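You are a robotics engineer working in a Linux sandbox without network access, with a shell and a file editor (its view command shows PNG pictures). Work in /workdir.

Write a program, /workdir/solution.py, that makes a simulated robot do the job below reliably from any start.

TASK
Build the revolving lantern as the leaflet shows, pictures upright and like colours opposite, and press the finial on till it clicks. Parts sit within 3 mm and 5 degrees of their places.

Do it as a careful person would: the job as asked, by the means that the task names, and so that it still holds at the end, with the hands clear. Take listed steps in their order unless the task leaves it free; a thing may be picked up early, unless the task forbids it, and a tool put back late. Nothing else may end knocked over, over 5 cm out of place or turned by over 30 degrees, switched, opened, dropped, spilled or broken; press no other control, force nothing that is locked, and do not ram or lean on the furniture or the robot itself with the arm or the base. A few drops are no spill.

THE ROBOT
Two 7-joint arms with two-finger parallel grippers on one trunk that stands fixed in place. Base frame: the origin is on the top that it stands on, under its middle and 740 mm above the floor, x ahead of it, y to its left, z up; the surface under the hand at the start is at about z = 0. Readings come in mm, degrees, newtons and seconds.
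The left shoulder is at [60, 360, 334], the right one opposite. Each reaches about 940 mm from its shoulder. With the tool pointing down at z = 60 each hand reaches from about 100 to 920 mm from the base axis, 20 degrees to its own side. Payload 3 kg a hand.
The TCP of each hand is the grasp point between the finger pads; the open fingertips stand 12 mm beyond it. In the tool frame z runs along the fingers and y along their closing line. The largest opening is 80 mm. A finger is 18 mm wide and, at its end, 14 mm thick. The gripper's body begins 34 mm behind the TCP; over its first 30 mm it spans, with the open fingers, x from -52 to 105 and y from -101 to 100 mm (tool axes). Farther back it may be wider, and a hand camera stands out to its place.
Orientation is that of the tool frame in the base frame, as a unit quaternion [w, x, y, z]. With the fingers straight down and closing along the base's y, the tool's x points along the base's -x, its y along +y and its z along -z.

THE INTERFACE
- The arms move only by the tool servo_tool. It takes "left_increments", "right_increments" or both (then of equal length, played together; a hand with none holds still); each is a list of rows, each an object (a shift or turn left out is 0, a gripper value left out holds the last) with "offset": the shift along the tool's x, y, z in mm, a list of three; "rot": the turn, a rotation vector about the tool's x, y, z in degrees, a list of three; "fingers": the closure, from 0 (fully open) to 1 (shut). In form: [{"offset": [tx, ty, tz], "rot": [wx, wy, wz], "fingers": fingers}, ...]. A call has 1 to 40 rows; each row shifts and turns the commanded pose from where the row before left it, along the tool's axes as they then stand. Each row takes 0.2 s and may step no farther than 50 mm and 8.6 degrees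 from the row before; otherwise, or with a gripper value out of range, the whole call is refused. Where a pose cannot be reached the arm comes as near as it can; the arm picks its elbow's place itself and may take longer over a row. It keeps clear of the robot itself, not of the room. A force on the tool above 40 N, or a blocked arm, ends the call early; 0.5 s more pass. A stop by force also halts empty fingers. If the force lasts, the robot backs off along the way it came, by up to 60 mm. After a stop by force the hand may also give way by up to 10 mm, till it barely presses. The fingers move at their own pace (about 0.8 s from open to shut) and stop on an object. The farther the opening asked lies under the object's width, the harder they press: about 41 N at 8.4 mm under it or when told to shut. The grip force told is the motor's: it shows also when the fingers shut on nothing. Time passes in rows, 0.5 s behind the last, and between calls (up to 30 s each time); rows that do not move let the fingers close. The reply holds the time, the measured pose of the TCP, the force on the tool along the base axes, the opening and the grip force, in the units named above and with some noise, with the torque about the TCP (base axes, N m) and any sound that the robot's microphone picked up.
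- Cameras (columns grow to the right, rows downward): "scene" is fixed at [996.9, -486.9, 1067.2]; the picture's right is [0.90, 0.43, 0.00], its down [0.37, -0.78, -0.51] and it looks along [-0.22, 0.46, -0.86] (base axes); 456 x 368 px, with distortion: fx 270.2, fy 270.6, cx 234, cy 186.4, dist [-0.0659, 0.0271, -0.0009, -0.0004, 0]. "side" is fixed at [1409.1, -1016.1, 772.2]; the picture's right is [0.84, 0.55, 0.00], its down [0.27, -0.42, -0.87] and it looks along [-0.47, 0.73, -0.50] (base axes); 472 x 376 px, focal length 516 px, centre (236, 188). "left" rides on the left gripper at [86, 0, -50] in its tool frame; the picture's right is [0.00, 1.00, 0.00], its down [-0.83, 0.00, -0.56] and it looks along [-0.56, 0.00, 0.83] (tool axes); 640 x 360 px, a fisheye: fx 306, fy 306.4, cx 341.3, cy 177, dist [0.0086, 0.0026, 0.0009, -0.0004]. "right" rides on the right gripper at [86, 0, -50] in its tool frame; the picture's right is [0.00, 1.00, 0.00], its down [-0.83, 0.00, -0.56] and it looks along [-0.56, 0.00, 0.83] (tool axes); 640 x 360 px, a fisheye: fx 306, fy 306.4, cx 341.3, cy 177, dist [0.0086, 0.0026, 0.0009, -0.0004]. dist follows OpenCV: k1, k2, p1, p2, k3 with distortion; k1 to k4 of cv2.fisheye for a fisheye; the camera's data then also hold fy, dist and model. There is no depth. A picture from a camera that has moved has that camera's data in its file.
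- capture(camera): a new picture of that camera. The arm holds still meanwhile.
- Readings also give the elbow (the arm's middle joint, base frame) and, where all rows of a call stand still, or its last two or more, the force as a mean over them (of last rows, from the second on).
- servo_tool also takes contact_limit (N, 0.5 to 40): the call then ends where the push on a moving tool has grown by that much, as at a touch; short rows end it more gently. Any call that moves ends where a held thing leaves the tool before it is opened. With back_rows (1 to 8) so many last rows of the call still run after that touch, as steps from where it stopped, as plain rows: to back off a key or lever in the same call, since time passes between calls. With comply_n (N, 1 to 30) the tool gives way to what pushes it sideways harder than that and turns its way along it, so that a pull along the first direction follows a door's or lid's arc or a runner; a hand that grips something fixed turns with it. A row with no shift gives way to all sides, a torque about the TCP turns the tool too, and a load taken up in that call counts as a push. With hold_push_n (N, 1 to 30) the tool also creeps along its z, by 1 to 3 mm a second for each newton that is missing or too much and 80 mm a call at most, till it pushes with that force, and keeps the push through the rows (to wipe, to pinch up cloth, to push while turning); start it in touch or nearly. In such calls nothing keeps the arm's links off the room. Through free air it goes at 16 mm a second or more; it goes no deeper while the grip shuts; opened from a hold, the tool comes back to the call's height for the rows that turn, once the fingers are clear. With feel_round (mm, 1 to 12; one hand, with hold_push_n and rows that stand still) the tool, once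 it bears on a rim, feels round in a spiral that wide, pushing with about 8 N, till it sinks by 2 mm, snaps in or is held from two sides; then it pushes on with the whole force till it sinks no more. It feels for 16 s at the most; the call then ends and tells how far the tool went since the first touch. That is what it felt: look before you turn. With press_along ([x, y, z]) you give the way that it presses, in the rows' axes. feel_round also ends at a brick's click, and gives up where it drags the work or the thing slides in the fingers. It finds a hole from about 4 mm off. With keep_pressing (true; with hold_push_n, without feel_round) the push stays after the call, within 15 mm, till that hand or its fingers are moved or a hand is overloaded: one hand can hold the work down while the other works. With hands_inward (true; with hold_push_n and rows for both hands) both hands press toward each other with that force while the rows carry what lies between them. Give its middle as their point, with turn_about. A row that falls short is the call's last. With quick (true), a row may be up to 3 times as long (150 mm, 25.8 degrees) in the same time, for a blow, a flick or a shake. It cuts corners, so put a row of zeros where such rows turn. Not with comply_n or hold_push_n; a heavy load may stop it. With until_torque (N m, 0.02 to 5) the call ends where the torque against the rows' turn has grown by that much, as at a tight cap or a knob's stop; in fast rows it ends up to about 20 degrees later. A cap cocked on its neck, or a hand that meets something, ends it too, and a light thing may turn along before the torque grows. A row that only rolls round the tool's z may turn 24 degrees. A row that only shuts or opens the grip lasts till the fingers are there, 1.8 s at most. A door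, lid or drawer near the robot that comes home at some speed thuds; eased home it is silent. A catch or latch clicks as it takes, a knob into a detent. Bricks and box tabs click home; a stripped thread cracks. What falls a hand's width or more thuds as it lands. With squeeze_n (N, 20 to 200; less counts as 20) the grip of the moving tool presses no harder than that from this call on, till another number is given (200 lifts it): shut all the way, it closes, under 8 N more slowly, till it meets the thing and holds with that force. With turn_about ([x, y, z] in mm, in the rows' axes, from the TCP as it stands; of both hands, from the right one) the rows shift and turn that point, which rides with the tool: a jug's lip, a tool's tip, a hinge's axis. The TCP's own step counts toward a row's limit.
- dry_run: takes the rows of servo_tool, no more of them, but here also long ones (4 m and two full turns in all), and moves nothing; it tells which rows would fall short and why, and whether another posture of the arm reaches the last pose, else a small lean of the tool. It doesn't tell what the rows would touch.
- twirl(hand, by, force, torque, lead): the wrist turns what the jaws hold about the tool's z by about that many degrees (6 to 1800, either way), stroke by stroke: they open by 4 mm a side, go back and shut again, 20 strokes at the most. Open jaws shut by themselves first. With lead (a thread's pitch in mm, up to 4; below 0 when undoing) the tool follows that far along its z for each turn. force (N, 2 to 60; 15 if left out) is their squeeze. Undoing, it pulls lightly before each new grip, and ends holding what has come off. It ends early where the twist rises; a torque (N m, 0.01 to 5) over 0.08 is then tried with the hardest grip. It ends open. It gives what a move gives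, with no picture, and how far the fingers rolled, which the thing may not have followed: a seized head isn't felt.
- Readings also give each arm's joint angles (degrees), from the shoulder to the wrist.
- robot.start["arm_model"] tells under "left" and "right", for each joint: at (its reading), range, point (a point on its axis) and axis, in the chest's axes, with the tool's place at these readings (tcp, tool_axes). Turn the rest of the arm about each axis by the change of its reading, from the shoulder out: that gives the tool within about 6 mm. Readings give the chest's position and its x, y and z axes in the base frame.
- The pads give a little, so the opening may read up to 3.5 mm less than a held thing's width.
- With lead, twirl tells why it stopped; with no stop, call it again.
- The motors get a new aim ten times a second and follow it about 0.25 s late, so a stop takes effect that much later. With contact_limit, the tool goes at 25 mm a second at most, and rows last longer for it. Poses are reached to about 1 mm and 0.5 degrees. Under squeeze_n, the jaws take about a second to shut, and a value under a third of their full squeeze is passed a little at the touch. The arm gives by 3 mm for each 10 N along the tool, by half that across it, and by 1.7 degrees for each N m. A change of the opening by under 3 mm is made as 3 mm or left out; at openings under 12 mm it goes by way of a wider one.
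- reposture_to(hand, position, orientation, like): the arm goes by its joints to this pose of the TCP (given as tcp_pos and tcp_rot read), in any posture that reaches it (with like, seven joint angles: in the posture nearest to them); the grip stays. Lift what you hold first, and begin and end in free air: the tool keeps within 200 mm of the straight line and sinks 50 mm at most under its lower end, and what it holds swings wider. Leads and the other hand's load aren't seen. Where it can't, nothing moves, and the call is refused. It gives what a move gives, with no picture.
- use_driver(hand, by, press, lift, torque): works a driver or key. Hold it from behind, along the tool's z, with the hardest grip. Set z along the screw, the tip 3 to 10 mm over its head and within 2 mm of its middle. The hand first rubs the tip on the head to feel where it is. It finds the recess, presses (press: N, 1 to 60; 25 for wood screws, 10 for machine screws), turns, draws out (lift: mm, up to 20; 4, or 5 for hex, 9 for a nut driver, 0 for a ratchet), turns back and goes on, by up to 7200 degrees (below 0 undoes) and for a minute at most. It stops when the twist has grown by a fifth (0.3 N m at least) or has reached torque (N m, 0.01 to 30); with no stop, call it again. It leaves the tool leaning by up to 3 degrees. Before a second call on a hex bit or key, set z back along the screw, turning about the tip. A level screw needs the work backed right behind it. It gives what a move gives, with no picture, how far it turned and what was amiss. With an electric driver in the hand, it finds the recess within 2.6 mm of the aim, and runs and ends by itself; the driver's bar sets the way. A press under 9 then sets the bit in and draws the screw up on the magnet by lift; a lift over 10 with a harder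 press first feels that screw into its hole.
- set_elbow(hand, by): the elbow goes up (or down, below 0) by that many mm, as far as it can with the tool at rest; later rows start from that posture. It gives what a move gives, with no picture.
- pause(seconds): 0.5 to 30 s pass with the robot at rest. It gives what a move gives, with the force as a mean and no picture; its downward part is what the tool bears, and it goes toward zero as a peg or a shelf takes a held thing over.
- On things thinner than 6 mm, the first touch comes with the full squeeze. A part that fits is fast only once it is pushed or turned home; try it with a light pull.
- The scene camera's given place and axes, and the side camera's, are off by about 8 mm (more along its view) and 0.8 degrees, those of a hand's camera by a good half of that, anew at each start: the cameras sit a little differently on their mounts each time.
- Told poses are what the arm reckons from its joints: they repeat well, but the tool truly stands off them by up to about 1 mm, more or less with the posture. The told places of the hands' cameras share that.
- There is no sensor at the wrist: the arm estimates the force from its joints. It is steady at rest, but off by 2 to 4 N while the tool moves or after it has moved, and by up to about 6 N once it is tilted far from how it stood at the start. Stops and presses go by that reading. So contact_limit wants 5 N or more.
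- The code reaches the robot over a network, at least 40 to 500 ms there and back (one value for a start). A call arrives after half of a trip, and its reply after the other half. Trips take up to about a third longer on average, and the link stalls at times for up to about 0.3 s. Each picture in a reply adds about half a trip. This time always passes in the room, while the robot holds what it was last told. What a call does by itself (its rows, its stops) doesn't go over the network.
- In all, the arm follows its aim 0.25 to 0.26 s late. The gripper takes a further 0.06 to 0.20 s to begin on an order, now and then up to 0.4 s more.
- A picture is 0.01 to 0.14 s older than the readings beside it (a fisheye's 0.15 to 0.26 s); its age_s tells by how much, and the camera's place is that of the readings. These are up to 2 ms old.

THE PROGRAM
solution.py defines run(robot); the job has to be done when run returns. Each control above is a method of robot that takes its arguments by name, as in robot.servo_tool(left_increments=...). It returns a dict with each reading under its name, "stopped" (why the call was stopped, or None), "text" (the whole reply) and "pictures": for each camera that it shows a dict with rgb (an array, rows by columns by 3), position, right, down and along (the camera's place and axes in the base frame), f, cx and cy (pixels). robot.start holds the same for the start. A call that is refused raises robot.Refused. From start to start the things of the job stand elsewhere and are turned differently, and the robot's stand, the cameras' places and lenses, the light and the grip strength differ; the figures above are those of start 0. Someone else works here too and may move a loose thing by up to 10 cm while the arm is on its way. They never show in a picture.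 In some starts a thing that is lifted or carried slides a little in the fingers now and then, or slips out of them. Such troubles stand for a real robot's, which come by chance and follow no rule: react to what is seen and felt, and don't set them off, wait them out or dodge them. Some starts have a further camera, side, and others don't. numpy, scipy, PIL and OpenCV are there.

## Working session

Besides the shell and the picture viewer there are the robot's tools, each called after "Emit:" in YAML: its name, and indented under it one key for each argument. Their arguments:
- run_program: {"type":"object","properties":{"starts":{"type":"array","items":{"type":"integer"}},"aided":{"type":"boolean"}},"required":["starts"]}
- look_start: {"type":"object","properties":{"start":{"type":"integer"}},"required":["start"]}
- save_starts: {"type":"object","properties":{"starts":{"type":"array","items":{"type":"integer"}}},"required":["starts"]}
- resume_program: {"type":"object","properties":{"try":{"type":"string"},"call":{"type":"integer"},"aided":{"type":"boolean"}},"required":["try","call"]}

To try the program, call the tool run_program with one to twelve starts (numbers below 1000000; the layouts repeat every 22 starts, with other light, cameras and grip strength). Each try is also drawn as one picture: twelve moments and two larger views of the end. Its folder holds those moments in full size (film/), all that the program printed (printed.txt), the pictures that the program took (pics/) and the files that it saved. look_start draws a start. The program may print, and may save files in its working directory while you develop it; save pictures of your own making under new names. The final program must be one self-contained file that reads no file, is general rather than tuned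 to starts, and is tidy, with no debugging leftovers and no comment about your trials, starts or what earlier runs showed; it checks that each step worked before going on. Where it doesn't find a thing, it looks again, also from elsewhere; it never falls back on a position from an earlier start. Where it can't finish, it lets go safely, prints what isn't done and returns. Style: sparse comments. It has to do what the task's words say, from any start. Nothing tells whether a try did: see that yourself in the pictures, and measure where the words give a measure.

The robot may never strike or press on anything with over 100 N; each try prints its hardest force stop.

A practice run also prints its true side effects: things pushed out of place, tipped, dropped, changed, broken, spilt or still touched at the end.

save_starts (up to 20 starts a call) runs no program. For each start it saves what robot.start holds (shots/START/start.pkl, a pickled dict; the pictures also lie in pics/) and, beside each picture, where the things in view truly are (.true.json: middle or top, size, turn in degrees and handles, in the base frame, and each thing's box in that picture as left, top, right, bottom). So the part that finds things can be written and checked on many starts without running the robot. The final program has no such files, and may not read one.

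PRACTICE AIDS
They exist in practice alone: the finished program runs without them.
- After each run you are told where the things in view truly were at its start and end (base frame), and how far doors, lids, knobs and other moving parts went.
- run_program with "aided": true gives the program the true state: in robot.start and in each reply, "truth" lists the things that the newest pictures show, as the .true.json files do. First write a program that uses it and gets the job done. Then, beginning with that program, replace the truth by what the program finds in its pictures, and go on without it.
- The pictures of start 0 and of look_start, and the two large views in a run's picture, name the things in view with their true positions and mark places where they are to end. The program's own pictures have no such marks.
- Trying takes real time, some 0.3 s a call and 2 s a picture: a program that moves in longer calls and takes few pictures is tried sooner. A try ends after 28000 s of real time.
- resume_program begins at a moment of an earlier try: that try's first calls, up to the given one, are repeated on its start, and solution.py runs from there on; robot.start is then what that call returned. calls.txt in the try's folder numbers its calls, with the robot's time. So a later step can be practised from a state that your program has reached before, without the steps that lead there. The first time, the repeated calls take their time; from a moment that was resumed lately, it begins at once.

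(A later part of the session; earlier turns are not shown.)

```bash
cd /workdir; cat src/j_build.py
```

```text
# ---------------------------------------------------------------- how each part is handled

def grips(tips, tilts, along=(0,), aside=(0,)):
    """Grips from above that bring the fingertips down to the given height."""
    return np.array([tool_pose((x, y, tips + 12 * np.cos(np.radians(t)) + 9 * abs(np.sin(np.radians(t)))), 0, t)
                     for t, x, y in grid(tilts, along, aside)])


def turns(count):
    return np.array([pose(yaw=a) for a in np.arange(count) * 360 / count])


def lying_grip(yaw, tilt):
    """A grip on the lying finial from any side."""
    middle = pose(6.6 * abs(np.sin(np.radians(yaw))), yaw=yaw)
    back = (1.5 + 9 * abs(np.sin(np.radians(tilt))) - 9.5) / np.cos(np.radians(tilt)) + 12
    return inv(FINIAL_REST) @ middle @ tool_pose((0, 0, 9.5), 0, tilt) @ pose(z=-back)


def low_grips(z, radius):
    """Slanting grips on a rod that lies on the table with its x down."""
    return np.array([tool_pose((radius - 1.5 - 12 * np.sin(np.radians(t)) - 9 * np.cos(np.radians(t)), 0, z), 0, t, spin)
                     for t, spin in grid(range(40, 91, 10), (0, 180))])


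# turns: how often a grip repeats around the part; width: between the pads; opening: on the way to it;
# entry: length of the way into its seat; support: what it is built on; seats: its places there.
Handling = namedtuple('Handling', 'grips turns width opening entry support seats')
ROUND = 24
HANDLING = {
    'light': Handling(grips(6.5, range(-50, 51, 10)), ROUND, 40, 56, 4, 'base', [pose(z=18)]),
    'spindle': Handling(grips(58, range(-30, 31, 5)), ROUND, 6, 26, 12, 'light', [pose(z=6)]),
    'drum': Handling(grips(57, range(-40, 41, 10)), ROUND, 14, 34, 54, 'light', [pose(z=33)]),
    'post': Handling(grips(98, range(-50, 51, 5)), 4, 16, 30, 11, 'base', [pose(x, y, 7) for x, y in CORNERS]),
    'panel': Handling(grips(88, range(-30, 31, 5), (-25, 0, 25)), 2, 4, 15, 121, 'base', turns(4) @ pose(0, 53, 18)),
    'frame': Handling(grips(1.5, range(-30, 31, 10), aside=(-53.15, 53.15)), 4, 33.5, 52, 11, 'base', [pose(z=128)]),
    'roof': Handling(grips(37, range(-50, 51, 10)), 4, 26, 46, 8, 'frame', [pose(z=4)]),
    'finial': Handling(np.array([tool_pose((0, 0, 13), 0, s * t) @ pose(z=-6) for t in range(65, 86, 5)
                                 for s in (-1, 1)]), ROUND, 21, 42, 8, 'roof', [pose(z=53)]),
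}
LYING_SIDES = np.vstack([grid(grid((0, 180), range(-30, 31, 15)).sum(1), range(-40, 41, 10)),
                         grid((90, 270), range(-30, 31, 10))])
LYING_GRIPS = np.array([lying_grip(*side) for side in LYING_SIDES])
# For posts and the spindle if they have toppled, and for the finial if it stands.
RESCUE = {'post': low_grips(105, 8), 'spindle': low_grips(66, 4.5), 'finial': grips(5, range(-30, 31, 15))}
HOVER = 60.
MEETING = np.array([500., 0., 480.])
# Where to try next if a part stands on the rim of its seat.
PECKS = np.vstack([[(0, 0), (0, 0)], circle(1.3, 4)[[0, 2, 1, 3]], circle(2.3, 8)[[1, 5, 3, 7, 0, 4, 2, 6]]])

# Tool poses whose camera looks at the origin from all sides, and the boxes by which a hand hides things.
LOOKOUTS = np.array([pose(yaw=side) @ tool_pose(apply(pose(pitch=rise), (-far, 0, 0)), pan, 90 - rise, 180) @ inv(CAMERA)
                     for side, rise, far, pan in grid(range(0, 360, 15), (20, 30, 40, 50), (270, 340, 420), (-30, 0, 30))])
PALM = [box(30, 101, -115, -34), box(35, 22, -95, -42, 75)]

Grasp = namedtuple('Grasp', 'hand name grip start')


def level(T):
    return pose(*T[:3, 3], yaw_of(T))


def swung(tool, point):
    """The tool turned about the wrist till it is at a point close by."""
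    shift = point - tool[:3, 3]
    return moved(tool, shift) @ twist(np.r_[0, 0, 0, np.degrees(np.cross(UP, shift @ tool[:3, :3])) / TOOL_LENGTH])


def facing(seat, T, count):
    """The seat turned about its axis as near to T as the part's symmetry allows."""
    yaw = yaw_of(inv(seat) @ T)
    return seat @ pose(yaw=yaw if count == ROUND else np.round(yaw * count / 360) * 360 / count)


def refit(views, shape, T, others, pivot, tight, wide, rises=(0,)):
    """A pose near T or, if that fits clearly better, one farther off, higher or lower; and its share."""
    near = fit(views, shape, T, tight, others, pivot, (5, 3, 2))
    reaches = (14, 7, 4, 2) if len(rises) == 1 else (7, 4, 2)
    far = max((fit(views, shape, moved(T, rise * UP), wide, others, pivot, reaches) for rise in rises), key=lambda f: f[1])
    return far if far[1] > near[1] + .11 * (tight != wide) else near


# ---------------------------------------------------------------- picking and placing

class Hands(Body):
    def call(self, control, **arguments):
        stopped = super().call(control, **arguments)
        for hand, load in self.loads.items():
            if load and self.gap(hand) < .55 * HANDLING[kind_of(load.name)].width:
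                self.scene.poses[load.name], self.loads[hand] = self.held(hand), None
                raise Missing(load.name, 'slipped out of the fingers')
        return stopped

    def locate(self, hand, name):
        """Measures a part from close by, with the stand that it is in; tells whether it is about as it was."""
        scene, view = self.scene, self.look(hand)
        whole, before = scene.carriers.get(name, name), scene.poses[name]
        T, share = scene.pinpoint(whole, [view], scene.poses[whole])
        if share < (.65 if name == 'finial' else .35):
            raise Missing(whole)
        scene.move(whole, T)
        change = inv(before) @ scene.poses[name]
        if np.linalg.norm(change[:3, 3]) > 9 or lean_of(change) > 12:
            return False
        if whole != name:
            start = T @ SEATS[whole][name] if whole in SEATS else scene.poses[name]
            T, share = scene.pinpoint(name, [view], start)
            if share < .35 and kind_of(name) == 'panel':
                raise Missing(name)
            # Wood hardly shows against the wood of its stand.
            scene.move(name, T if share > .3 else start)
        return True

    def grasp(self, grasp):
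        hand, name, grip, start = grasp
        h = HANDLING[kind_of(name)]
        self.fingers(hand, h.opening)
        self.approach(hand, start)
        if not self.locate(hand, name):
            raise Failed(f'the {kind_of(name)} has been shifted')
        T = self.scene.poses[name]
        goal, leaning = T @ grip, self.scene.carriers.get(name) == 'panel stand'
        if leaning:
            slot = self.scene.poses['panel stand'] @ SEATS['panel stand'][name]
            T = slot @ pose((inv(slot) @ T)[0, 3])
            goal = swung(T @ grip, goal[:3, 3])
        self.glide(hand, moved(goal, 28 * UP), 60)
        self.glide(hand, goal, 25, contact_limit=8)
        if np.linalg.norm((self.tool(hand) - goal)[:3, 3]) > 2.5:
            if leaning:
                # A finger that has landed on a neighbour tips it aside.
                self.fingers(hand, h.opening + 14)
            raise Missing(name, 'could not be reached')
        if leaning:
            self.glide(hand, T @ grip, 20)
            self.scene.poses[name] = T
        self.fingers(hand, 0)
        if not .55 * h.width < self.gap(hand) < h.width + (12 if name == 'finial' else 3):
            raise Missing(name, 'was missed')

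    def pick(self, grasp):
        hand, name = grasp.hand, grasp.name
        self.grasp(grasp)
        T, carrier = self.scene.poses.pop(name), self.scene.carriers.pop(name, None)
        in_hand = inv(self.tool(hand)) @ T
        in_hand[1, 3] = inv(grasp.grip)[1, 3]
        origin = level(inv(self.scene.poses[carrier]) @ T) if carrier else T
        self.loads[hand], self.clicked = Load(name, in_hand, grasp.start, carrier, origin), False
        self.nudge(hand, 25 * UP, 30)
        among_posts = np.linalg.norm((T - self.scene.poses['base'])[:2, 3]) < 80
        self.nudge(hand, max(HOVER - 25, HANDLING[kind_of(name)].entry * among_posts) * UP, 80)

    def release(self, hand, T, carrier=None):
        """Lets go of the part, which then is at T, and rises."""
        name, self.loads[hand] = self.loads[hand].name, None
        self.scene.note(name, T, carrier, slanted=name in self.scene.fallen and not carrier)
        self.fingers(hand, HANDLING[kind_of(name)].opening)
        self.nudge(hand, 45 * UP, 60)

    def ease_off(self, hand):
        """The spindle may spring out of the light as the jaws open, so the palm holds it down and leaves it slowly."""
        self.nudge(hand, -2.5 * UP, 50, gap=14)
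        self.call('pause', seconds=1)
        self.nudge(hand, 7 * UP, 2)

    def set_down(self, hand, T):
        """Lowers the part from over T till it rests on the table."""
        goal = T @ inv(self.loads[hand].in_hand)
        self.glide(hand, moved(goal, 12 * UP), 50)
        self.glide(hand, moved(goal, -5 * UP), 12, contact_limit=5)
        self.release(hand, T)

    def post_witness(self, hand, seat):
        """Brings the other hand's camera to where it shows the held part and its seat from the side, if it can."""
        other, tool, kind = OTHER[hand], self.tool(hand), kind_of(self.loads[hand].name)
        now = self.joints(hand)[None]
        seated = self.arms[hand].follow(now, moved(tool, (seat - self.held(hand))[:3, 3])[None], 6)
        busy = self.bulk(hand, np.vstack([now, seated[~np.isnan(seated[:, 0])]]), 25)
        middle = tool[:3, 3] * [1, 1, .5]
        tools = moved(LOOKOUTS, middle)
        tools = tools[(tools[:, 0, 3] > 450) & ((tools[:, 1, 3] - middle[1]) * self.arms[other].side < 0)]
        scores, starts = rate(self.arms[other], tools, 0, [], self.gap(other), self.obstacles() + busy, self.joints(other))
        screens = self.scene.solids() + placed(tool, PALM + finger_boxes(self.gap(hand)))
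        targets = [cover(solids_of(kind, self.held(hand)))[:, :3], apply(pose(*seat[:2, 3], 20), np.c_[circle(70), [0] * 12])]
        for k in np.flatnonzero(scores):
            eye = (tools[k] @ CAMERA)[:3, 3]
            shown = [np.mean(cast(screens, eye, unit(p - eye)).min(0) > np.linalg.norm(p - eye, axis=1)) for p in targets]
            scores[k] *= np.prod(shown) * (.2 + abs(unit(middle - eye) @ tool[:3, 1])) * 300 / np.linalg.norm(middle - eye)
        for k in np.argsort(-scores)[:min(3, (scores > .05).sum())]:
            log('NOTE witness', round(scores[k], 2), (tools[k] @ CAMERA)[:3, 3] - middle)  #DEV
            try:
                self.travel(other, starts[k])
                return [other]
            except NoWay:
                continue
        return []

    def watch(self, hands, support, but=(), first=False):
        """Pictures from the hands that agree on where the lantern or a stand is; this is measured anew."""
        scene, views = self.scene, [self.look(hand, past_load=False, settle=hand == hands[0]) for hand in hands]
        whole = scene.carriers.get(support, support)
        firm = [whole] + [n for n in scene.riders(whole) if kind_of(n) in ('post', 'frame') and n not in but]
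        firm = ['roof'] if support == 'roof' else firm
        scene.move(whole, moved(scene.poses[whole], -first * scene.poses[whole][2, 3] * UP))
        start, wide = scene.poses[firm[0]], [6, 6, 1.5, .2, .2, 6]
        shape = [s for n in firm for s in placed(inv(start) @ scene.poses[n], LOOKS[kind_of(n)])]
        others, load = scene.solids(firm), self.loads[hands[0]]
        others += solids_of(load.name, self.held(hands[0])) if load else []
        for view in views[1:]:
            view.fingers, view.slack = view.fingers + views[0].fingers + placed(views[0].tool, PALM), .6
        found, share = refit(views, shape, start, others, start, wide if first else [.5, .5, .4, .1, .1, .3], wide)
        if first and share < .3:
            raise Missing(whole)
        scene.move(whole, level(found) @ inv(start) @ scene.poses[whole])
        for view in views[1:]:
            view.slack = 0.
            seen, share = fit([view], shape, found, [1.5, 1.5, 1.5, .15, .15, .15], others, reaches=(5, 3, 2))
            if share > .3:
                view.pose = found @ inv(seen) @ view.pose
        return views

    def measure_load(self, hand, views):
        """The held part may have slid in the fingers."""
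        load = self.loads[hand]
        T, _ = refit(views, LOOKS[kind_of(load.name)], self.held(hand), self.scene.solids(), self.tool(hand),
                     [.7, .4, .7, .15, .7, .15], [2.5, .4, 2.5, .15, 4, .15], range(-24, 13, 4))
        if np.abs(T - self.held(hand))[:3, 3].max() > 3: log('NOTE slid', (T - self.held(hand))[:3, 3].round(1))  #DEV
        self.loads[hand] = load._replace(in_hand=inv(self.tool(hand)) @ T)
        return solids_of(load.name, T)

    def sight(self, hands, support, first=False):
        """Measures what the held part goes on and, in the same pictures, the part itself."""
        scene, views = self.scene, self.watch(hands, support, first=first)
        load = self.measure_load(hands[0], views)
        if first and support in ('light', 'frame'):
            scene.poses[support] = fit(views, SHAPES[support], scene.poses[support], [.7, .7, .3, 0, 0, .5],
                                       scene.solids([support]) + load, reaches=(4, 2))[0]

    def insert(self, hand, support, seat):
        """Brings the held part from over its seat down into it, lets go and checks it."""
        name, whole = self.loads[hand].name, self.scene.carriers.get(support, support)
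        h, hands = HANDLING[kind_of(name)], [hand] + self.post_witness(hand, self.scene.poses[support] @ seat)

        def goal(rise, aside=(0, 0)):
            T = facing(level(self.scene.poses[support]) @ seat, self.held(hand), h.turns)
            return moved(T @ inv(self.loads[hand].in_hand), [*aside, rise])

        def short():
            return (self.tool(hand) - goal(0))[2, 3]

        def entered():
            return short() < .85 * h.entry - 1

        self.sight(hands, support, first=True)
        self.glide(hand, goal(h.entry + 9), 40)
        self.sight(hands, support)
        pushes = 0
        for attempt, aside in enumerate(PECKS):
            aside = aside * (not entered())
            self.glide(hand, goal(min(short(), h.entry) + 3, aside), 15)
            # It is to bear lightly on its seat: a light part may bounce out if it is dropped the last bit.
            if self.glide(hand, goal(-2, aside), 15, contact_limit=7):
                self.nudge(hand, -1.5 * UP, 10)
            self.sight(hands, support)
            log('   SHORT', name, short(), (self.tool(hand) - goal(0))[:2, 3])  #DEV
            if entered() and name == 'finial':
                self.press(hand)
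                pushes += 2
            elif entered() and 1.8 < short() < 12 and name != 'spindle':
                self.nudge(hand, -(short() + 8) * UP, 10, contact_limit=12)
                self.sight(hands, support)
                pushes += 1
                log('   PUSHED', name, short(), (self.tool(hand) - goal(0))[:2, 3])  #DEV
            strained = attempt < 2 and np.linalg.norm((self.tool(hand) - goal(0))[:2, 3]) > 2
            if self.clicked if name == 'finial' else short() < 2.4 and not strained:
                T = goal(0) @ self.loads[hand].in_hand
                if support == 'light' and name == 'spindle' and inv(self.loads[hand].in_hand)[2, 3] < 51:
                    self.ease_off(hand)
                self.release(hand, T, whole)
                return self.check(name, self.watch(hands, support, [name]))
            if pushes > 3:
                break
        raise Failed(f'the {kind_of(name)} does not go into its place')

    def press(self, hand):
        """Presses the held part down, harder and harder, till it clicks; then takes the load off."""
        depth = 0
        while not self.clicked and depth < 24:
            if self.nudge(hand, -3 * UP, 10, contact_limit=40):
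                return
            depth += 3
            log('NOTE press', self.force(hand)[2], self.clicked)  #DEV
        self.nudge(hand, max(depth - 2, 0) * UP, 20)

    def put_back(self, hand):
        load = self.loads[hand]
        self.approach(hand, load.start)
        if load.carrier:
            self.insert(hand, load.carrier, load.origin)
        else:
            self.set_down(hand, load.origin)

    def check(self, name, views):
        """Looks whether a part that was let go sits in its place; if it does not, it counts as loose again."""
        kind, seat, others = kind_of(name), self.scene.poses[name], self.scene.solids([name])
        T, share = refit(views, LOOKS[kind], seat, others, seat, [1, 1, .5, .5, .5, 1], [4, 4, 1.5, 3, 3, 4], (1, 5, 9, 13))
        off = inv(seat) @ T
        log('   CHECK', round(share, 2), off[:3, 3], lean_of(off))  #DEV
        if share < .25:
            self.scene.note(name, seat)
            raise Missing(name, 'does not show in its place')
        if kind != 'finial' and (max(np.hypot(*off[:2, 3]), off[2, 3]) > 3 or lean_of(off) > 5):
            T, _ = fit(views, LOOKS[kind], T, [4, 4, 4, 10, 10, 6], others, footing(kind, T), (8, 8, 4, 2))
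            self.scene.note(name, T, slanted=True)
            raise Failed(f'the {kind} does not sit right')

    def seek(self, name, hand):
        """Finds a thing anew: looks from where the hand is, then from the best points of the survey."""
        kind, scene, last = kind_of(name), self.scene, self.scene.poses[name][:3, 3]
        others = scene.solids([name] + scene.riders(name))
        scene.fallen.discard(name)

        def remoteness(lookout):
            eye = apply(inv(self.arms[lookout[0]].frames(lookout[1])[0, 7] @ CAMERA), last)
            return np.linalg.norm(eye)**3 / eye[2]**2

        def around(span, solids):
            return Maps(views, solids, (max(last[0] - span, 460), min(max(last[0], 600) + span, 960)),
                        (last[1] - span, last[1] + span))

        views = [self.look(hand)]
        for hand, q in sorted([(h, self.posture(h, *v)) for h in HANDS for v in SURVEY], key=remoteness)[:6]:
            self.approach(hand, q)
            views.append(self.look(hand))
            if len(views) > 2 and (self.find_seated(name, views)
                                   or kind in PROBES and scene.find(kind, views, around(50 * len(views), others))):
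                return
        find = scene.find_panel if kind == 'panel' else scene.find_fallen
        if kind in TINTS and find(name, views, around(220, others + self.clutter)):
            return
        T, share = scene.pinpoint(name, views, scene.poses[name])
        if share < .45 or kind in TINTS:
            raise Lost(f'the {kind} is nowhere to be seen')
        scene.move(name, T)

    def find_seated(self, name, views):
        """Tells whether a part shows in one of the places where it may belong."""
        kind, scene, best = kind_of(name), self.scene, (.72 if name == 'spindle' else .45, None, None, None)
        for support, seat in self.vacancies(name):
            seat = level(scene.poses[support]) @ seat
            T, share = scene.pinpoint(name, views, seat)
            best = max(best, (share, T, seat, support), key=lambda b: b[0])
        _, T, seat, support = best
        if support in SEATS:
            scene.note(name, T, support)
        elif support == 'roof' and not self.clicked:
            scene.note(name, T)
        elif support:
            scene.note(name, facing(seat, T, HANDLING[kind].turns), 'base')
            self.check(name, views)
        return bool(support)

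    def vacancies(self, name):
        """The free places for a part in the lantern and in the stands, as (support, seat on it)."""
        scene, h = self.scene, HANDLING.get(kind_of(name))
        places = [(stand, seats[name]) for stand, seats in SEATS.items() if name in seats]
        if h and scene.carriers.get(h.support, h.support) == 'base':
            places += [(h.support, seat) for seat in h.seats]
        taken = [T for other, T in scene.poses.items() if kind_of(other) == kind_of(name) and other != name]
        return [(support, seat) for support, seat in places
                if all(np.linalg.norm((scene.poses[support] @ seat - T)[:3, 3]) > 20 for T in taken)]
```

```bash
cd /workdir; cat src/a_geom.py src/b_arm.py src/c_parts.py
```

```text
"""Builds the revolving lantern with two arms and their hand cameras (mm, degrees, base frame)."""
import itertools
from collections import namedtuple

import cv2
import numpy as np
from scipy.linalg import block_diag
from scipy.optimize import least_squares
from scipy.spatial.transform import Rotation

HANDS = ('right', 'left')
OTHER = {'right': 'left', 'left': 'right'}
UP = np.array([0., 0., 1.])


class Failed(Exception):
    """A step could not be done."""


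class Refusal(Failed):
    """The robot would not make a move."""


class NoWay(Failed):
    """No clear way leads to a pose."""


class Lost(Failed):
    """A thing was searched for in vain."""


class Missing(Failed):
    """A thing is not where it should be."""

    def __init__(self, name, how='is not where it was'):
        super().__init__(f'the {kind_of(name)} {how}')
        self.name = name


# ---------------------------------------------------------------- poses

def pose(x=0., y=0., z=0., yaw=0., pitch=0., roll=0.):
    T = np.eye(4)
    T[:3, :3] = Rotation.from_euler('ZYX', [yaw, pitch, roll], degrees=True).as_matrix()
    T[:3, 3] = x, y, z
    return T


def twist(d):
    T = np.eye(4)
    T[:3, :3] = Rotation.from_rotvec(d[3:], degrees=True).as_matrix()
    T[:3, 3] = d[:3]
    return T


def moved(T, shift):
    T = np.array(T)
    T[..., :3, 3] += shift
    return T


def apply(T, points):
    return np.asarray(points, float) @ T[:3, :3].T + T[:3, 3]


def inv(T):
    return np.linalg.inv(T)


def unit(v):
    return v / (np.linalg.norm(v, axis=-1, keepdims=True) + 1e-12)


def dot(a, b):
    return (a * b).sum(-1)


def yaw_of(T):
    return np.degrees(np.arctan2(T[1, 0], T[0, 0]))


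def lean_of(T):
    return np.degrees(np.arccos(np.clip(T[2, 2], -1, 1)))


def rotvec(R):
    return Rotation.from_matrix(R).as_rotvec(degrees=True)


def tool_pose(point, heading, tilt=0., spin=0.):
    """Fingers leaning by tilt toward heading; with no spin the camera rides on the upper side."""
    return pose(*point, heading, 180 - tilt) @ pose(yaw=180 + spin)


# ---------------------------------------------------------------- arm model

LINKS = ((0, 0, 0), (0, 0, -90), (0, 316, 90), (82.5, 0, 90), (-82.5, 384, -90), (0, 0, 90), (88, 0, 90))
TOOL_LENGTH = 207.
STRAIGHT_ELBOW = np.arctan2(82.5, 316) + np.arctan2(82.5, 384)


class Arm:
    def __init__(self, hand, chest):
        self.hand = hand
        s = self.side = 1 if hand == 'right' else -1
        self.shoulder = np.array(chest, float) + [60, -360 * s, 0]
        self.signs = np.array([s, 1, s, -1, s, -1, s])
        self.zero = np.array([0, 0, 0, 0, 0, 180, 0])
        self.low = np.radians([-156, -92, -156, -166, -156, 10, -45 * s - 154])
        self.high = np.radians([156, 92, 156, -35, 156, 200, -45 * s + 154])
        # Balls (x, y, z, radius) that cover the links, by the frame that they ride on.
        self.link_balls = {
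            2: [(0, 0, -190, 75), (0, 0, -100, 75), (40, 0, -20, 85)],
            3: [(0, 0, 45, 75), (0, 0, -45, 75), (-70, 50, 0, 78)],
            4: [(0, 0, -275, 64), (0, 0, -228, 64), (0, 60 * s, -185, 44), (0, 80 * s, -150, 37),
                (0, 85 * s, -120, 36), (0, 85 * s, -90, 37), (0, 85 * s, -55, 44), (0, 82 * s, 0, 57),
                (0, 38 * s, 0, 57), (0, -6 * s, 0, 57)],
            7: [(0, 0, -228, 54), (0, 0, -190, 54)]}
        body = [(x, y, -46, 15) for x in (-11, 11) for y in np.linspace(-90, 90, 13)]
        body += [(0, y, -70, 27) for y in np.linspace(-79, 79, 9)]
        body += [(0, y, -90, 28) for y in np.linspace(-77, 77, 7)]
        body += [(x, y, -62, 18) for x in (-16, 16) for y in (-30, -10, 10, 30)]
        body += [(-42, y, z, 14) for y in (-8, 8) for z in (-53, -71)]
        body += [(x, y, z, 15) for x in (85, 100) for y in (-7, 7) for z in (-58, -73)]
        body += [(40, 0, -88, 20), (62, 0, -80, 20), (0, 0, -128, 50), (0, 0, -155, 50),
                 (0, -68 * s, -134, 33), (0, 65 * s, -120, 18), (0, 90 * s, -120, 18)]
        self.body_balls = np.array(body, float)

    def from_readings(self, angles):
        return np.radians(self.zero + self.signs * np.array(angles, float))

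    def to_readings(self, q):
        return ((np.degrees(q) - self.zero) * self.signs).tolist()

    def frames(self, q):
        q = np.atleast_2d(q)
        T, out = moved(np.eye(4), self.shoulder), []
        for (a, d, alpha), angle in zip(LINKS, q.T):
            turn = np.tile(np.eye(4), (len(q), 1, 1))
            turn[:, 0, 0] = turn[:, 1, 1] = np.cos(angle)
            turn[:, 1, 0] = np.sin(angle)
            turn[:, 0, 1] = -turn[:, 1, 0]
            turn[:, 2, 3] = d
            T = T @ pose(a, roll=alpha) @ turn
            out.append(T)
        return np.stack(out + [T @ pose(z=TOOL_LENGTH, yaw=180)], 1)

    def allows(self, q):
        return ((q > self.low) & (q < self.high)).all(-1)

    def may_reach(self, T):
        flange = T[:, :3, 3] - TOOL_LENGTH * T[:, :3, 2] - self.shoulder
        along = dot(flange, T[:, :3, 2])
        return np.hypot(np.sqrt(np.abs(dot(flange, flange) - along**2)) - 88, along) < 718

    def solve(self, T, swivel):
        """Joints for tool poses T with the elbow swung sideways by swivel; nan where out of reach."""
        upper, fore = np.hypot(316, 82.5), np.hypot(384, 82.5)
        axis = T[:, :3, 2]
        flange = T[:, :3, 3] - TOOL_LENGTH * axis - self.shoulder
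        forearm = unit(flange) - .5 * UP
        swivel = np.radians(swivel)[:, None]
        for _ in range(12):
            wrist = flange - 88 * unit(forearm - dot(forearm, axis)[:, None] * axis)
            d = np.linalg.norm(wrist, axis=1, keepdims=True)
            u = wrist / d
            across = unit(np.cross(UP, u))
            v = np.cos(swivel) * np.cross(u, across) + np.sin(swivel) * across
            rise = np.arccos(np.clip((upper**2 + d**2 - fore**2) / (2 * upper * d), -1, 1)) + np.arctan2(82.5, 316)
            fall = np.arccos(np.clip((fore**2 + d**2 - upper**2) / (2 * fore * d), -1, 1)) + np.arctan2(82.5, 384)
            forearm = np.cos(fall) * u - np.sin(fall) * v
        z3, x3 = np.cos(rise) * u + np.sin(rise) * v, np.sin(rise) * u - np.cos(rise) * v
        back = np.where(dot(z3[:, :2], u[:, :2]) < 0, -1, 1)
        q = np.zeros((len(T), 7))
        q[:, 0] = np.arctan2(back * z3[:, 1], back * z3[:, 0])
        q[:, 1] = back * np.arccos(z3[:, 2])
        local = np.einsum('nji,nj->ni', self.frames(q)[:, 2, :3, :3], x3)
        q[:, 2] = np.arctan2(local[:, 1], local[:, 0])
        q[:, 3] = -(rise + fall)[:, 0]
        R = self.frames(q)[:, 3, :3, :3].transpose(0, 2, 1) @ T[:, :3, :3]
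        q[:, 4] = np.arctan2(-R[:, 2, 2], R[:, 0, 2])
        q[:, 5] = np.arccos(np.clip(-R[:, 1, 2], -1, 1))
        middle = (self.low[6] + self.high[6]) / 2
        q[:, 6] = (np.arctan2(R[:, 1, 1], -R[:, 1, 0]) - middle + np.pi) % (2 * np.pi) - np.pi + middle
        miss = np.linalg.norm(self.frames(q)[:, 7, :3, 3] - T[:, :3, 3], axis=1)
        q[(miss > .5) | ~self.allows(q)] = np.nan
        return q

    def follow(self, q, T, steps):
        """Joints after a straight servo move from q to the tool poses T; nan where it falls short."""
        lost = np.isnan(q[:, 0])
        q = np.where(lost[:, None], (self.low + self.high) / 2, q)
        for left in list(range(steps, 0, -1)) + [1]:
            F = self.frames(q)
            axes, tcp = F[:, :7, :3, 2], F[:, 7, :3, 3]
            J = np.concatenate([np.cross(axes, tcp[:, None] - F[:, :7, :3, 3]) / 300, axes], 2)
            turn = np.radians(rotvec(T[:, :3, :3] @ F[:, 7, :3, :3].transpose(0, 2, 1)))
            error = np.hstack([(T[:, :3, 3] - tcp) / 300, turn])[..., None] / left
            q = q + (J @ np.linalg.solve(J.transpose(0, 2, 1) @ J + 1e-5 * np.eye(6), error))[..., 0]
            lost |= ~self.allows(q)
        q[lost | (np.abs(error).max((1, 2)) > .02)] = np.nan
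        return q

    def hand_balls(self, gap):
        rows = [(x, 7, z, 6.5) for x in (-3, 3) for z in (5.5, -3)] + [(0, 11, -14, 10), (0, 15, -26, 11)]
        fingers = [(x, s * (gap / 2 + y), z, r) for x, y, z, r in rows for s in (-1, 1)]
        return np.vstack([fingers, self.body_balls])

    def balls(self, q, tool_balls=None):
        F = self.frames(q)
        parts = list(self.link_balls.items()) + ([] if tool_balls is None else [(7, tool_balls)])
        return np.concatenate([placed_balls(F[:, i], np.array(b, float)) for i, b in parts], 1)


def placed_balls(T, balls):
    centres = balls[:, :3] @ T[:, :3, :3].transpose(0, 2, 1) + T[:, None, :3, 3]
    return np.concatenate([centres, np.broadcast_to(balls[:, 3:], centres.shape[:2] + (1,))], 2)


Solid = namedtuple('Solid', 'form pose half paint')


def clearances(solids, balls, cap=60.):
    """Gap between each ball (x, y, z, radius) and the nearest solid."""
    flat = np.ascontiguousarray(balls.reshape(-1, 4).T, np.float32)
    best = np.full(flat.shape[1], cap, np.float32)
    low, high = (flat[:3] - flat[3]).min(1, initial=1e6) - cap, (flat[:3] + flat[3]).max(1, initial=-1e6) + cap
    for s in solids:
        R, origin = s.pose[:3, :3].astype(np.float32), s.pose[:3, 3:].astype(np.float32)
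        extent = np.abs(R) @ s.half
        if (origin[:, 0] + extent < low).any() or (origin[:, 0] - extent > high).any():
            continue
        d = np.abs(R.T @ (flat[:3] - origin)) - s.half[:, None].astype(np.float32)
        near = np.flatnonzero(np.maximum(np.maximum(d[0], d[1]), d[2]) - flat[3] < best)
        r = 0 if s.form == 'box' else s.half[0]
        x, y, z = d[0, near] + r, d[1, near] + r, d[2, near]
        side = np.hypot(np.maximum(x, 0), np.maximum(y, 0)) + np.minimum(np.maximum(x, y), 0) - r
        full = np.hypot(np.maximum(side, 0), np.maximum(z, 0)) + np.minimum(np.maximum(side, z), 0)
        if s.form == 'ball':
            full = np.sqrt(x * x + y * y + (z + r)**2) - r
        best[near] = np.minimum(best[near], full - flat[3, near])
    return best.reshape(balls.shape[:-1])


def cast(solids, eye, rays):
    """Distance along each ray to each solid; inf where it misses."""
    out = np.full((len(solids), len(rays)), np.inf)
    for row, s in zip(out, solids):
        o, d = (eye - s.pose[:3, 3]) @ s.pose[:3, :3], rays @ s.pose[:3, :3] + 1e-12
        enter, leave = ((-np.sign(d) * s.half - o) / d).max(1), ((np.sign(d) * s.half - o) / d).min(1)
        if s.form != 'box':
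            n = 2 if s.form == 'rod' else 3
            a, b = dot(d[:, :n], d[:, :n]), d[:, :n] @ o[:n]
            root = b * b - a * (o[:n] @ o[:n] - s.half[0]**2)
            half = np.sign(root) * np.sqrt(np.abs(root))
            enter, leave = np.maximum(enter, (-b - half) / a), np.minimum(leave, (-b + half) / a)
        hit = (enter < leave) & (enter > 0)
        row[hit] = enter[hit]
    return out


# ---------------------------------------------------------------- parts

def box(hx, hy, z0, z1, x=0., y=0., paint=None):
    return Solid('box', pose(x, y, (z0 + z1) / 2), np.array([hx, hy, (z1 - z0) / 2]), paint)


def rod(r, z0, z1, paint=None):
    return box(r, r, z0, z1, paint=paint)._replace(form='rod')


def ball(r, z, paint=None):
    return box(r, r, z - r, z + r, paint=paint)._replace(form='ball')


def slope(x0, z0, x1, z1, half_width, paint=None):
    T = pose((x0 + x1) / 2, 0, (z0 + z1) / 2, pitch=np.degrees(np.arctan2(x1 - x0, z1 - z0)))
    return Solid('box', T, np.array([2, half_width, np.hypot(x1 - x0, z1 - z0) / 2]), paint)


CORNERS = ((53, 53), (-53, 53), (-53, -53), (53, -53))
POST_SLOTS = (-40, 0, 40, 80)
PANEL_SLOTS = (-55.5, -18.5, 18.5, 55.5)

# A part has its origin in the middle of its lowest face; the outlines of painted solids are looked for.
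SHAPES = {
    'base': [box(70, 70, 0, 18, paint='lacquer'), rod(24.5, 18, 21.8, 'lacquer'), rod(24.5, 21.8, 22, 'gold')]
    + [box(4.5, 4.5, 18, 18.05, x, y, 'dark') for x, y in CORNERS],
    'light': [rod(20, 0, 16.5), rod(20, 16.5, 18, 'ivory'), rod(3.3, 18, 18.05, 'dark')],
    'spindle': [rod(3, 0, 81, 'wood'), rod(7, 12, 27, 'wood')],
    'drum': [rod(34, 0, 54), rod(33, 54, 54.1, 'fan'), rod(7, 54, 72, 'red')],
    'post': [box(4, 4, 5, 127, paint='wood'), box(3, 3, 1, 131, paint='vague'), box(2, 2, 0, 132, paint='wood'),
             box(7.8, 7.8, 11, 121, paint='wood')],
    'panel': [box(48, 2, 0, 109, paint='print'), box(48, 2, 108.9, 109.05, paint='red')],
    'frame': [box(70, 16.85, 0, 12, 0, s, 'lacquer') for s in (-53.15, 53.15)]
    + [box(16.85, 70, 0, 12, s, 0, 'lacquer') for s in (-53.15, 53.15)]
    + [box(4.8, 4.8, 12, 12.05, x, y, 'dark') for x, y in CORNERS],
    'roof': [box(35, 35, 0, 10), box(63, 63, 10, 12.8, paint='green'), box(50, 50, 12, 19, paint='vague'),
             box(31, 31, 19, 29, paint='vague'), box(15, 15, 29, 37, paint='vague'),
             box(13, 13, 35.5, 53, paint='maroon'), rod(2.9, 53, 59, 'gold'), rod(2.9, 59, 61, 'vague')],
    'finial': [ball(9.9, 9.95, 'wood'), ball(6.6, 21.3, 'wood'), ball(3, 26, 'wood'), rod(9.3, 0, 3.4, 'wood'),
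               rod(10.2, 2.4, 10, 'wood')],
    'post stand': [box(100, 30, 0, 18, paint='wood')],
    'panel stand': [box(45, 75, 0, 26, paint='wood')],
    'unknown': [box(260, 1200, 0, 270, 700)],
    'leaflet': [slope(95, 1, -55, 264, 210, 'paper'), slope(-94, 0, -57, 262, 128),
                box(96, 210, 0, 4, paint='paper')],
}
# Flat marks that are looked for as well.
MARKS = {'panel': [mark for y in (-2, 2) for s in (-1, 1) for mark in (
             box(0, 0, 5.2, 103.8, 40.7 * s, y, 'line'), box(40.7, 0, *[54.5 + 49.3 * s] * 2, 0, y, 'line'))],
         'roof': [mark for a in (-13, 13) for b in (-6.1, 0, 6.1) for mark in (
             box(.05, 1.2, 39.1, 49.1, a, b, 'slit'), box(1.2, .05, 39.1, 49.1, b, a, 'slit'))],
         'finial': [rod(3.2, -.05, 0, 'black')]}
LOOKS = {kind: shape + MARKS.get(kind, []) for kind, shape in SHAPES.items()}


def kind_of(name):
    return name.split('#')[0]


def middle_of(kind):
    return UP * SHAPES[kind][0].pose[2, 3]


def footing(kind, T):
    """The level frame in the middle of a part that is pitched over."""
    return pose(*apply(T, middle_of(kind)), np.degrees(np.arctan2(-T[0, 1], T[1, 1])))


def upended(kind, T):
    return T @ pose(*2 * middle_of(kind), roll=180)


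def placed(T, solids):
    return [s._replace(pose=T @ s.pose) for s in solids]


def solids_of(name, T):
    return placed(T, SHAPES[kind_of(name)])
```

```bash
cd /workdir; cat src/g_scene.py src/i_body.py
```

```text
# ---------------------------------------------------------------- the scene

LYING_FINIAL = pose(pitch=109) @ pose(*-middle_of('finial'))
FINIAL_REST = pose(z=10.4) @ LYING_FINIAL
ON_TABLE, ANYHOW = [6, 6, 0, 0, 0, 6], [4, 4, 4, 6, 6, 6]
# How far a part that rests somewhere may be off its assumed pose (shifts, then turns).
PLAY = {'frame': [6, 6, 3, 5, 5, 6], 'light': [6, 6, 0, 0, 0, 0], 'drum': [6, 6, 0, 0, 0, 0],
        'finial': [6, 6, 0, 0, 15, 20], 'post': [.3, .3, 0, 1, 1, 1], 'spindle': [.3, .3, 0, 1, 1, 0],
        'panel': [1.5, .8, 0, 2, 0, .7], 'leaflet': [10, 20, 0, 0, 0, 2]}
# Where a measurement from close by starts: what holds parts may have turned, and panels lean in their slots.
STARTS = {'panel': [pose(y=y, roll=lean) for y, lean in grid((0, -4, 4), (0, -2.5, 2.5, -5, 5))],
          'finial': [pose(x, y, 0, *turn) @ LYING_FINIAL for x, y in [(0, 0), *circle(5, 4)]
                     for turn in [(0, -109), *grid(range(0, 360, 45), (0, -17))]],
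          **dict.fromkeys(('panel stand', 'post stand', 'base'),
                          [pose(y=y, yaw=turn) for y, turn in ((0, 0), (0, -6), (0, 6), (-4, 0), (4, 0))])}
LOOSE = ('base', 'frame', 'roof', 'post stand', 'panel stand', 'drum', 'light', 'finial')
SEATS = {'post stand': {'spindle': pose(-80, 0, 6), **{f'post#{i}': pose(x, 0, 7) for i, x in enumerate(POST_SLOTS)}},
         'panel stand': {f'panel#{i}': pose(0, y, 8) for i, y in enumerate(PANEL_SLOTS)}}
TABLE = box(1500, 1500, -50, 0)
FOUND, FALLEN = .25, .15
# Spots (x, z) in the right half of each picture that are dark only when it is upright.
PICTURES = {'pink': [(15, 20), (20, 20), (25, 20), (17, 41), (21, 44), (25, 46)],
            'yellow': [(3, 74), (2.5, 78), (7, 69), (21, 69), (2, 50)]}


class Scene:
    """The poses of all known things by name, what each stands in or is built on, and which are at a slant."""

    def __init__(self):
        self.poses, self.carriers, self.fallen, self.yellow = {}, {}, set(), set()

    def copy(self):
        scene = Scene()
        scene.poses, scene.carriers = dict(self.poses), dict(self.carriers)
        return scene

    def riders(self, name):
        return [rider for rider, carrier in self.carriers.items() if carrier == name]

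    def solids(self, but=()):
        return [s for name, T in self.poses.items() if name not in but for s in solids_of(name, T)]

    def move(self, name, T):
        if name not in self.poses:
            for rider, seat in SEATS.get(name, {}).items():
                self.poses[rider], self.carriers[rider] = seat, name
        change = T @ inv(self.poses.get(name, np.eye(4)))
        self.poses.update({rider: change @ self.poses[rider] for rider in self.riders(name)})
        self.poses[name] = T

    def straighten(self):
        """Parts lean loosely in their stands; for planning they count as upright."""
        for stand, seats in SEATS.items():
            self.poses.update({name: self.poses[stand] @ seats[name] for name in self.riders(stand)})

    def measure(self, name, views, start=None, reaches=(8, 4, 2)):
        kind, T = kind_of(name), self.poses[name] if start is None else start
        pivot, play = footing(kind, T) if kind == 'finial' else T, PLAY.get(kind, ON_TABLE)
        if name in self.fallen:
            # One picture hardly tells height from distance.
            pivot, play = footing(kind, T), ANYHOW if len(views) > 1 else [4, 4, .7, 1.5, 1.5, 6]
        views = [v for v in views if np.linalg.norm(v.project(T[:3, 3]) - v.centre) < 400]
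        if not views:
            return T, 0.
        return fit(views, LOOKS[kind], T, play, self.solids([name]), pivot, reaches)

    def pinpoint(self, name, views, start):
        offsets = STARTS.get(kind_of(name), [np.eye(4)])
        start = footing(name, start) if name == 'finial' else start
        return max((self.measure(name, views, start @ offset) for offset in offsets), key=lambda f: f[1])

    def find_leaflets(self, views):
        found = [self.measure('leaflet', views, T @ pose(yaw=facing), (12, 6, 3))
                 for _, T in Maps(views, [], (440, 720)).find('leaflet', 8) for facing in (0, 180)]
        kept = []
        for T, share in sorted(found, key=lambda f: -f[1]):
            if share > .42 and all(abs(T[1, 3] - other[1, 3]) > 420 for other in kept):
                kept.append(T)
        self.poses.update({f'leaflet#{i}': T for i, T in enumerate(kept)})
        return len(kept)

    def find(self, kind, views, maps):
        """Puts a loose part where it fits best, apart from the other things; tells whether it was found."""
        best, others = (0., None), self.solids([kind] + self.riders(kind))
        for score, T in maps.find(kind, 6 if kind == 'finial' else 2):
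            if score < .4 or clearances(others, np.r_[T[:2, 3], 9, 9][None])[0] < -3:
                continue
            starts = {'frame': [T @ pose(z=12), T], 'finial': [T @ FINIAL_REST, T @ pose(8, yaw=180) @ FINIAL_REST]}
            for start in starts.get(kind, [T]):
                trial = self.copy()
                trial.move(kind, start)
                found, share = trial.measure(kind, views)
                best = max(best, (share * score, found), key=lambda b: b[0])
        if best[0] > FOUND:
            self.note(kind, best[1])
        return best[0] > FOUND

    def find_fallen(self, name, views, maps):
        """Puts a part where it fits best at any slant and height; tells whether it was found."""
        kind, others, best = kind_of(name), self.solids([name]), (FALLEN, None)
        perched = [found for floor in (20, 136) if kind in ('drum', 'roof', 'frame') for found in maps.find(kind, 1, floor)]
        for score, T in maps.find_fallen(kind, TINTS[kind]) + perched:
            T, share = fit(views, LOOKS[kind], T, ANYHOW, others, footing(kind, T))
            if score * share > best[0] and clearances(others + [TABLE], cover(solids_of(kind, T))).min() > -6:
                best = score * share, T
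        if best[1] is None:
            return False
        T = best[1]
        if kind in ('post', 'frame') and T[2, 2] < 0:
            T = upended(kind, T)
        # It is turned about its axis, as far as it looks the same, till its y is level and its x points down.
        turn = np.degrees(np.arctan2(-T[2, 1], -T[2, 0]))
        if kind in ('light', 'spindle', 'finial') or kind == 'post' and T[2, 2] < .9:
            T = T @ pose(yaw=turn)
        self.note(name, T, slanted=kind != 'finial')
        return True

    def find_panel(self, name, views, maps):
        """The same for a panel; its picture tells which edge is the top."""
        tint, others, middle = 'yellow' if name in self.yellow else 'pink', self.solids([name]), middle_of('panel')
        known = [apply(T, middle) for other, T in self.poses.items() if kind_of(other) == 'panel' and other != name]
        guesses = [*maps.find_panels(tint), *(T for _, T in maps.find_fallen('panel', tint, 6))]
        found = [fit(views, LOOKS['panel'], T, ANYHOW, others, footing('panel', T)) for T in guesses]
        found = [(share, T) for T, share in found if share > .5 and apply(T, middle)[2] > -4
                 and all(np.linalg.norm(apply(T, middle) - other) > 18 for other in known)]
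        if not found:
            return False
        T = max(found, key=lambda f: f[0])[1]

        def darkness(T):
            total = 0
            for v in views:
                towards = unit(v.eye - apply(T, middle)) @ T[:3, 1]
                face = moved(T, 2 * np.sign(towards) * T[:3, 1])
                marks = apply(face, [(s * x, 0, z) for x, z in PICTURES[tint] for s in (-1, 1)])
                ground = np.median(v.colours(apply(face, grid(range(-36, 37, 12), [0], range(10, 100, 11))))[:, 1])
                total += towards**2 * ramp(v.colours(marks)[:, 1] / ground, .8, .4)[v.sees(marks, others)].sum()
            return total

        log('   PICTURE', round(darkness(T), 2), round(darkness(upended('panel', T)), 2), max(f[0] for f in found))  #DEV
        self.note(name, max(T, upended('panel', T), key=darkness), slanted=True)
        return True

    def note(self, name, T, carrier=None, slanted=False):
        self.move(name, T)
        self.carriers.pop(name, None)
        self.fallen.discard(name)
        if carrier:
            self.carriers[name] = carrier
        if slanted:
            self.fallen.add(name)

    def yellowness(self, panel, views):
        points, solids = apply(self.poses[panel], grid(range(-36, 37, 6), (-2, 2), range(30, 101, 5))), self.solids()
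        rgb = np.vstack([v.colours(points)[v.sees(points, solids, 1)] for v in views])
        return np.median(np.log((rgb[:, 1] + .02) / (rgb[:, 2] + .02)))


# ---------------------------------------------------------------- moving and looking

Load = namedtuple('Load', 'name in_hand start carrier origin')
# Tool poses (point, heading, tilt, spin) from which the right hand looks the table over; the left mirrors them.
SURVEY = (((700, -200, 390), 0, 0, -100), ((600, -330, 400), 0, -15, 180), ((720, -480, 380), 0, 0, 90),
          ((720, -160, 380), 10, 5, 100), ((790, -110, 340), 15, 25, 15), ((790, -430, 340), 0, 25, 0))
PARKING = ((520, -470, 440), 0, 0, 90)


class Body:
    """The robot with what it knows of its surroundings."""

    def __init__(self, robot):
        self.robot, self.state = robot, robot.start
        self.arms = {hand: Arm(hand, self.state['chest position']) for hand in HANDS}
        self.scene, self.clutter = Scene(), []
        self.loads, self.aims, self.clicked = dict.fromkeys(HANDS), {}, False
        self.mounts = {hand: np.eye(4) for hand in HANDS}
        self.greys = {hand: np.full(3, 128.) for hand in HANDS}

    def call(self, control, **arguments):
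        try:
            self.state = getattr(self.robot, control)(**arguments)
        except self.robot.Refused as refusal:
            raise Refusal(f'a move was refused: {refusal}')
        self.clicked |= any(sound in str(self.state.get('heard')) for sound in ('snap', 'click'))
        return self.state['stopped']

    def tool(self, hand):
        T = moved(np.eye(4), self.state[hand + '_tcp_pos'])
        T[:3, :3] = Rotation.from_quat(np.roll(self.state[hand + '_tcp_rot'], -1)).as_matrix()
        return T

    def joints(self, hand):
        return self.arms[hand].from_readings(self.state[hand + '_joint angles'])

    def gap(self, hand):
        return self.state[hand + '_finger_gap']

    def force(self, hand):
        return np.array(self.state[hand + '_ft_force'], float)

    def held(self, hand):
        return self.tool(hand) @ self.loads[hand].in_hand

    def obstacles(self, but=(), scene=None):
        return (scene or self.scene).solids(but) + self.clutter + [TABLE, box(200, 900, 0, 130, 245)]

    def bulk(self, hand, q, margin=0.):
        """Solids that cover an arm and its hand."""
        balls = self.arms[hand].balls(q, [(0, -55, -50, 75), (0, 55, -50, 75), (50, 0, -60, 75)]).reshape(-1, 4)
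        return [ball(r + margin, 0)._replace(pose=pose(x, y, z)) for x, y, z, r in balls]

    def glide(self, hand, T, speed=150., gap=None, **options):
        """Moves the tool straight to T, or through several poses; with a contact limit, only till it touches."""
        poses, rows = [self.tool(hand), *np.reshape(T, (-1, 4, 4))], []
        for change in inv(poses[:-1]) @ poses[1:]:
            shift, turn = change[:3, 3], rotvec(change[:3, :3])
            n = int(max(np.linalg.norm(shift) / (.2 * speed), np.linalg.norm(turn) / 6)) + 1
            rows += [{'offset': (shift @ twist(np.r_[0, 0, 0, turn * i / n])[:3, :3] / n).tolist(),
                      'rot': (turn / n).tolist()} for i in range(n)]
        if gap is not None:
            rows[0]['fingers'] = 1 - gap / 80
        for i in range(0, len(rows), 40):
            stopped = self.call('servo_tool', **{hand + '_increments': rows[i:i + 40]}, **options)
            if stopped and 'contact_limit' not in options:
                raise Failed(f'the {hand} arm was stopped: {stopped}')
            if stopped:
                return stopped

    def nudge(self, hand, shift, speed=150., **options):
        return self.glide(hand, moved(self.tool(hand), shift), speed, **options)

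    def fingers(self, hand, gap, **options):
        self.call('servo_tool', **{hand + '_increments': [{'fingers': 1 - gap / 80}]}, **options)

    def travel(self, hand, goal):
        """Takes the arm to the joint pose by a clear way."""
        arm, load = self.arms[hand], self.loads[hand]
        balls = arm.hand_balls(self.gap(hand))
        if load:
            # It may slide down in the fingers.
            shapes = [solids_of(load.name, moved(load.in_hand, -sag * self.tool(hand)[2, :3])) for sag in (0, 14)]
            balls = np.vstack([balls, *map(cover, shapes)])
        solids, self.aims[hand] = self.obstacles() + self.bulk(OTHER[hand], self.joints(OTHER[hand])), goal
        for margin in (25, 12, 4):
            legs = route(arm, self.joints(hand), goal, balls, solids, margin)
            if legs:
                break
        else:
            raise NoWay(f'the {hand} arm finds no clear way')
        log('ROUTE', hand, margin, len(legs) - 1)  #DEV
        # Given a long leg at once, the robot would choose a way of its own.
        for a, b in zip(legs, legs[1:]):
            for q in np.linspace(a, b, int(np.abs(b - a).max()) + 2)[1:]:
                self.swing(hand, q)

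    def swing(self, hand, q, halvings=3):
        """Goes straight to a joint pose; a way that is refused as a whole is taken in halves."""
        T = self.arms[hand].frames(q)[0, 7]
        try:
            stopped = self.call('reposture_to', hand=hand, position=T[:3, 3].tolist(), like=self.arms[hand].to_readings(q),
                                orientation=np.roll(Rotation.from_matrix(T[:3, :3]).as_quat(), 1).tolist())
        except Refusal:
            log('NOTE refused', halvings)  #DEV
            if not halvings:
                raise
            self.swing(hand, (self.joints(hand) + q) / 2, halvings - 1)
            return self.swing(hand, q, halvings - 1)
        if stopped:
            raise Failed(f'the {hand} arm was stopped on its way: {stopped}')

    def posture(self, hand, point, heading, tilt, spin):
        s = self.arms[hand].side
        T = tool_pose(np.multiply(point, [1, s, 1]), heading * s, tilt, spin * s)
        return self.arms[hand].solve(T[None], np.zeros(1))[0]

    def park(self, hand):
        q = self.posture(hand, *PARKING)
        if np.abs(q - self.joints(hand)).max() > .1:
            try:
                self.travel(hand, q)
            except NoWay:
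                self.travel(OTHER[hand], self.posture(OTHER[hand], *PARKING))
                self.travel(hand, q)

    def approach(self, hand, goal):
        """Travels once the other arm is out of the way."""
        self.park(OTHER[hand])
        self.travel(hand, goal)

    def look(self, hand, past_load=True, settle=True):
        if settle:
            self.call('pause', seconds=.5)
        view = View(self.robot.capture(camera=hand)['pictures'][hand], hand, self.tool(hand), self.gap(hand))
        view.pose = view.told @ self.mounts[hand]
        self.greys[hand] = view.balance(self.greys[hand])
        if past_load and self.loads[hand]:
            view.fingers += solids_of(self.loads[hand].name, self.held(hand))
        return view

    def survey(self):
        views = []
        for hand in HANDS:
            for viewpoint in SURVEY:
                self.approach(hand, self.posture(hand, *viewpoint))
                views.append(self.look(hand))
        return views

    def get_bearings(self):
        """Rises clear of the table, looks it over, sets the cameras' mounts right and finds all parts."""
        for hand in HANDS:
            self.nudge(hand, UP * max(0, 420 - self.tool(hand)[2, 3]), 220, gap=80)
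        self.scene.poses['unknown'] = pose()
        self.park('right')
        views = self.survey()
        del self.scene.poses['unknown']
        self.mounts = calibrate(views)
        for v in views:
            v.pose = v.told @ self.mounts[v.hand]
        self.scene.find_leaflets(views)
        for kind in LOOSE:
            if kind in ('base', 'finial'):
                maps = Maps(views, self.scene.solids(), y_range=(-680, 640))
            if not self.scene.find(kind, views, maps):
                raise Failed(f'the {kind} is nowhere to be seen')
        self.clutter = Maps(views, self.scene.solids(), (500, 920), (-560, 560)).clutter()
        return views
```

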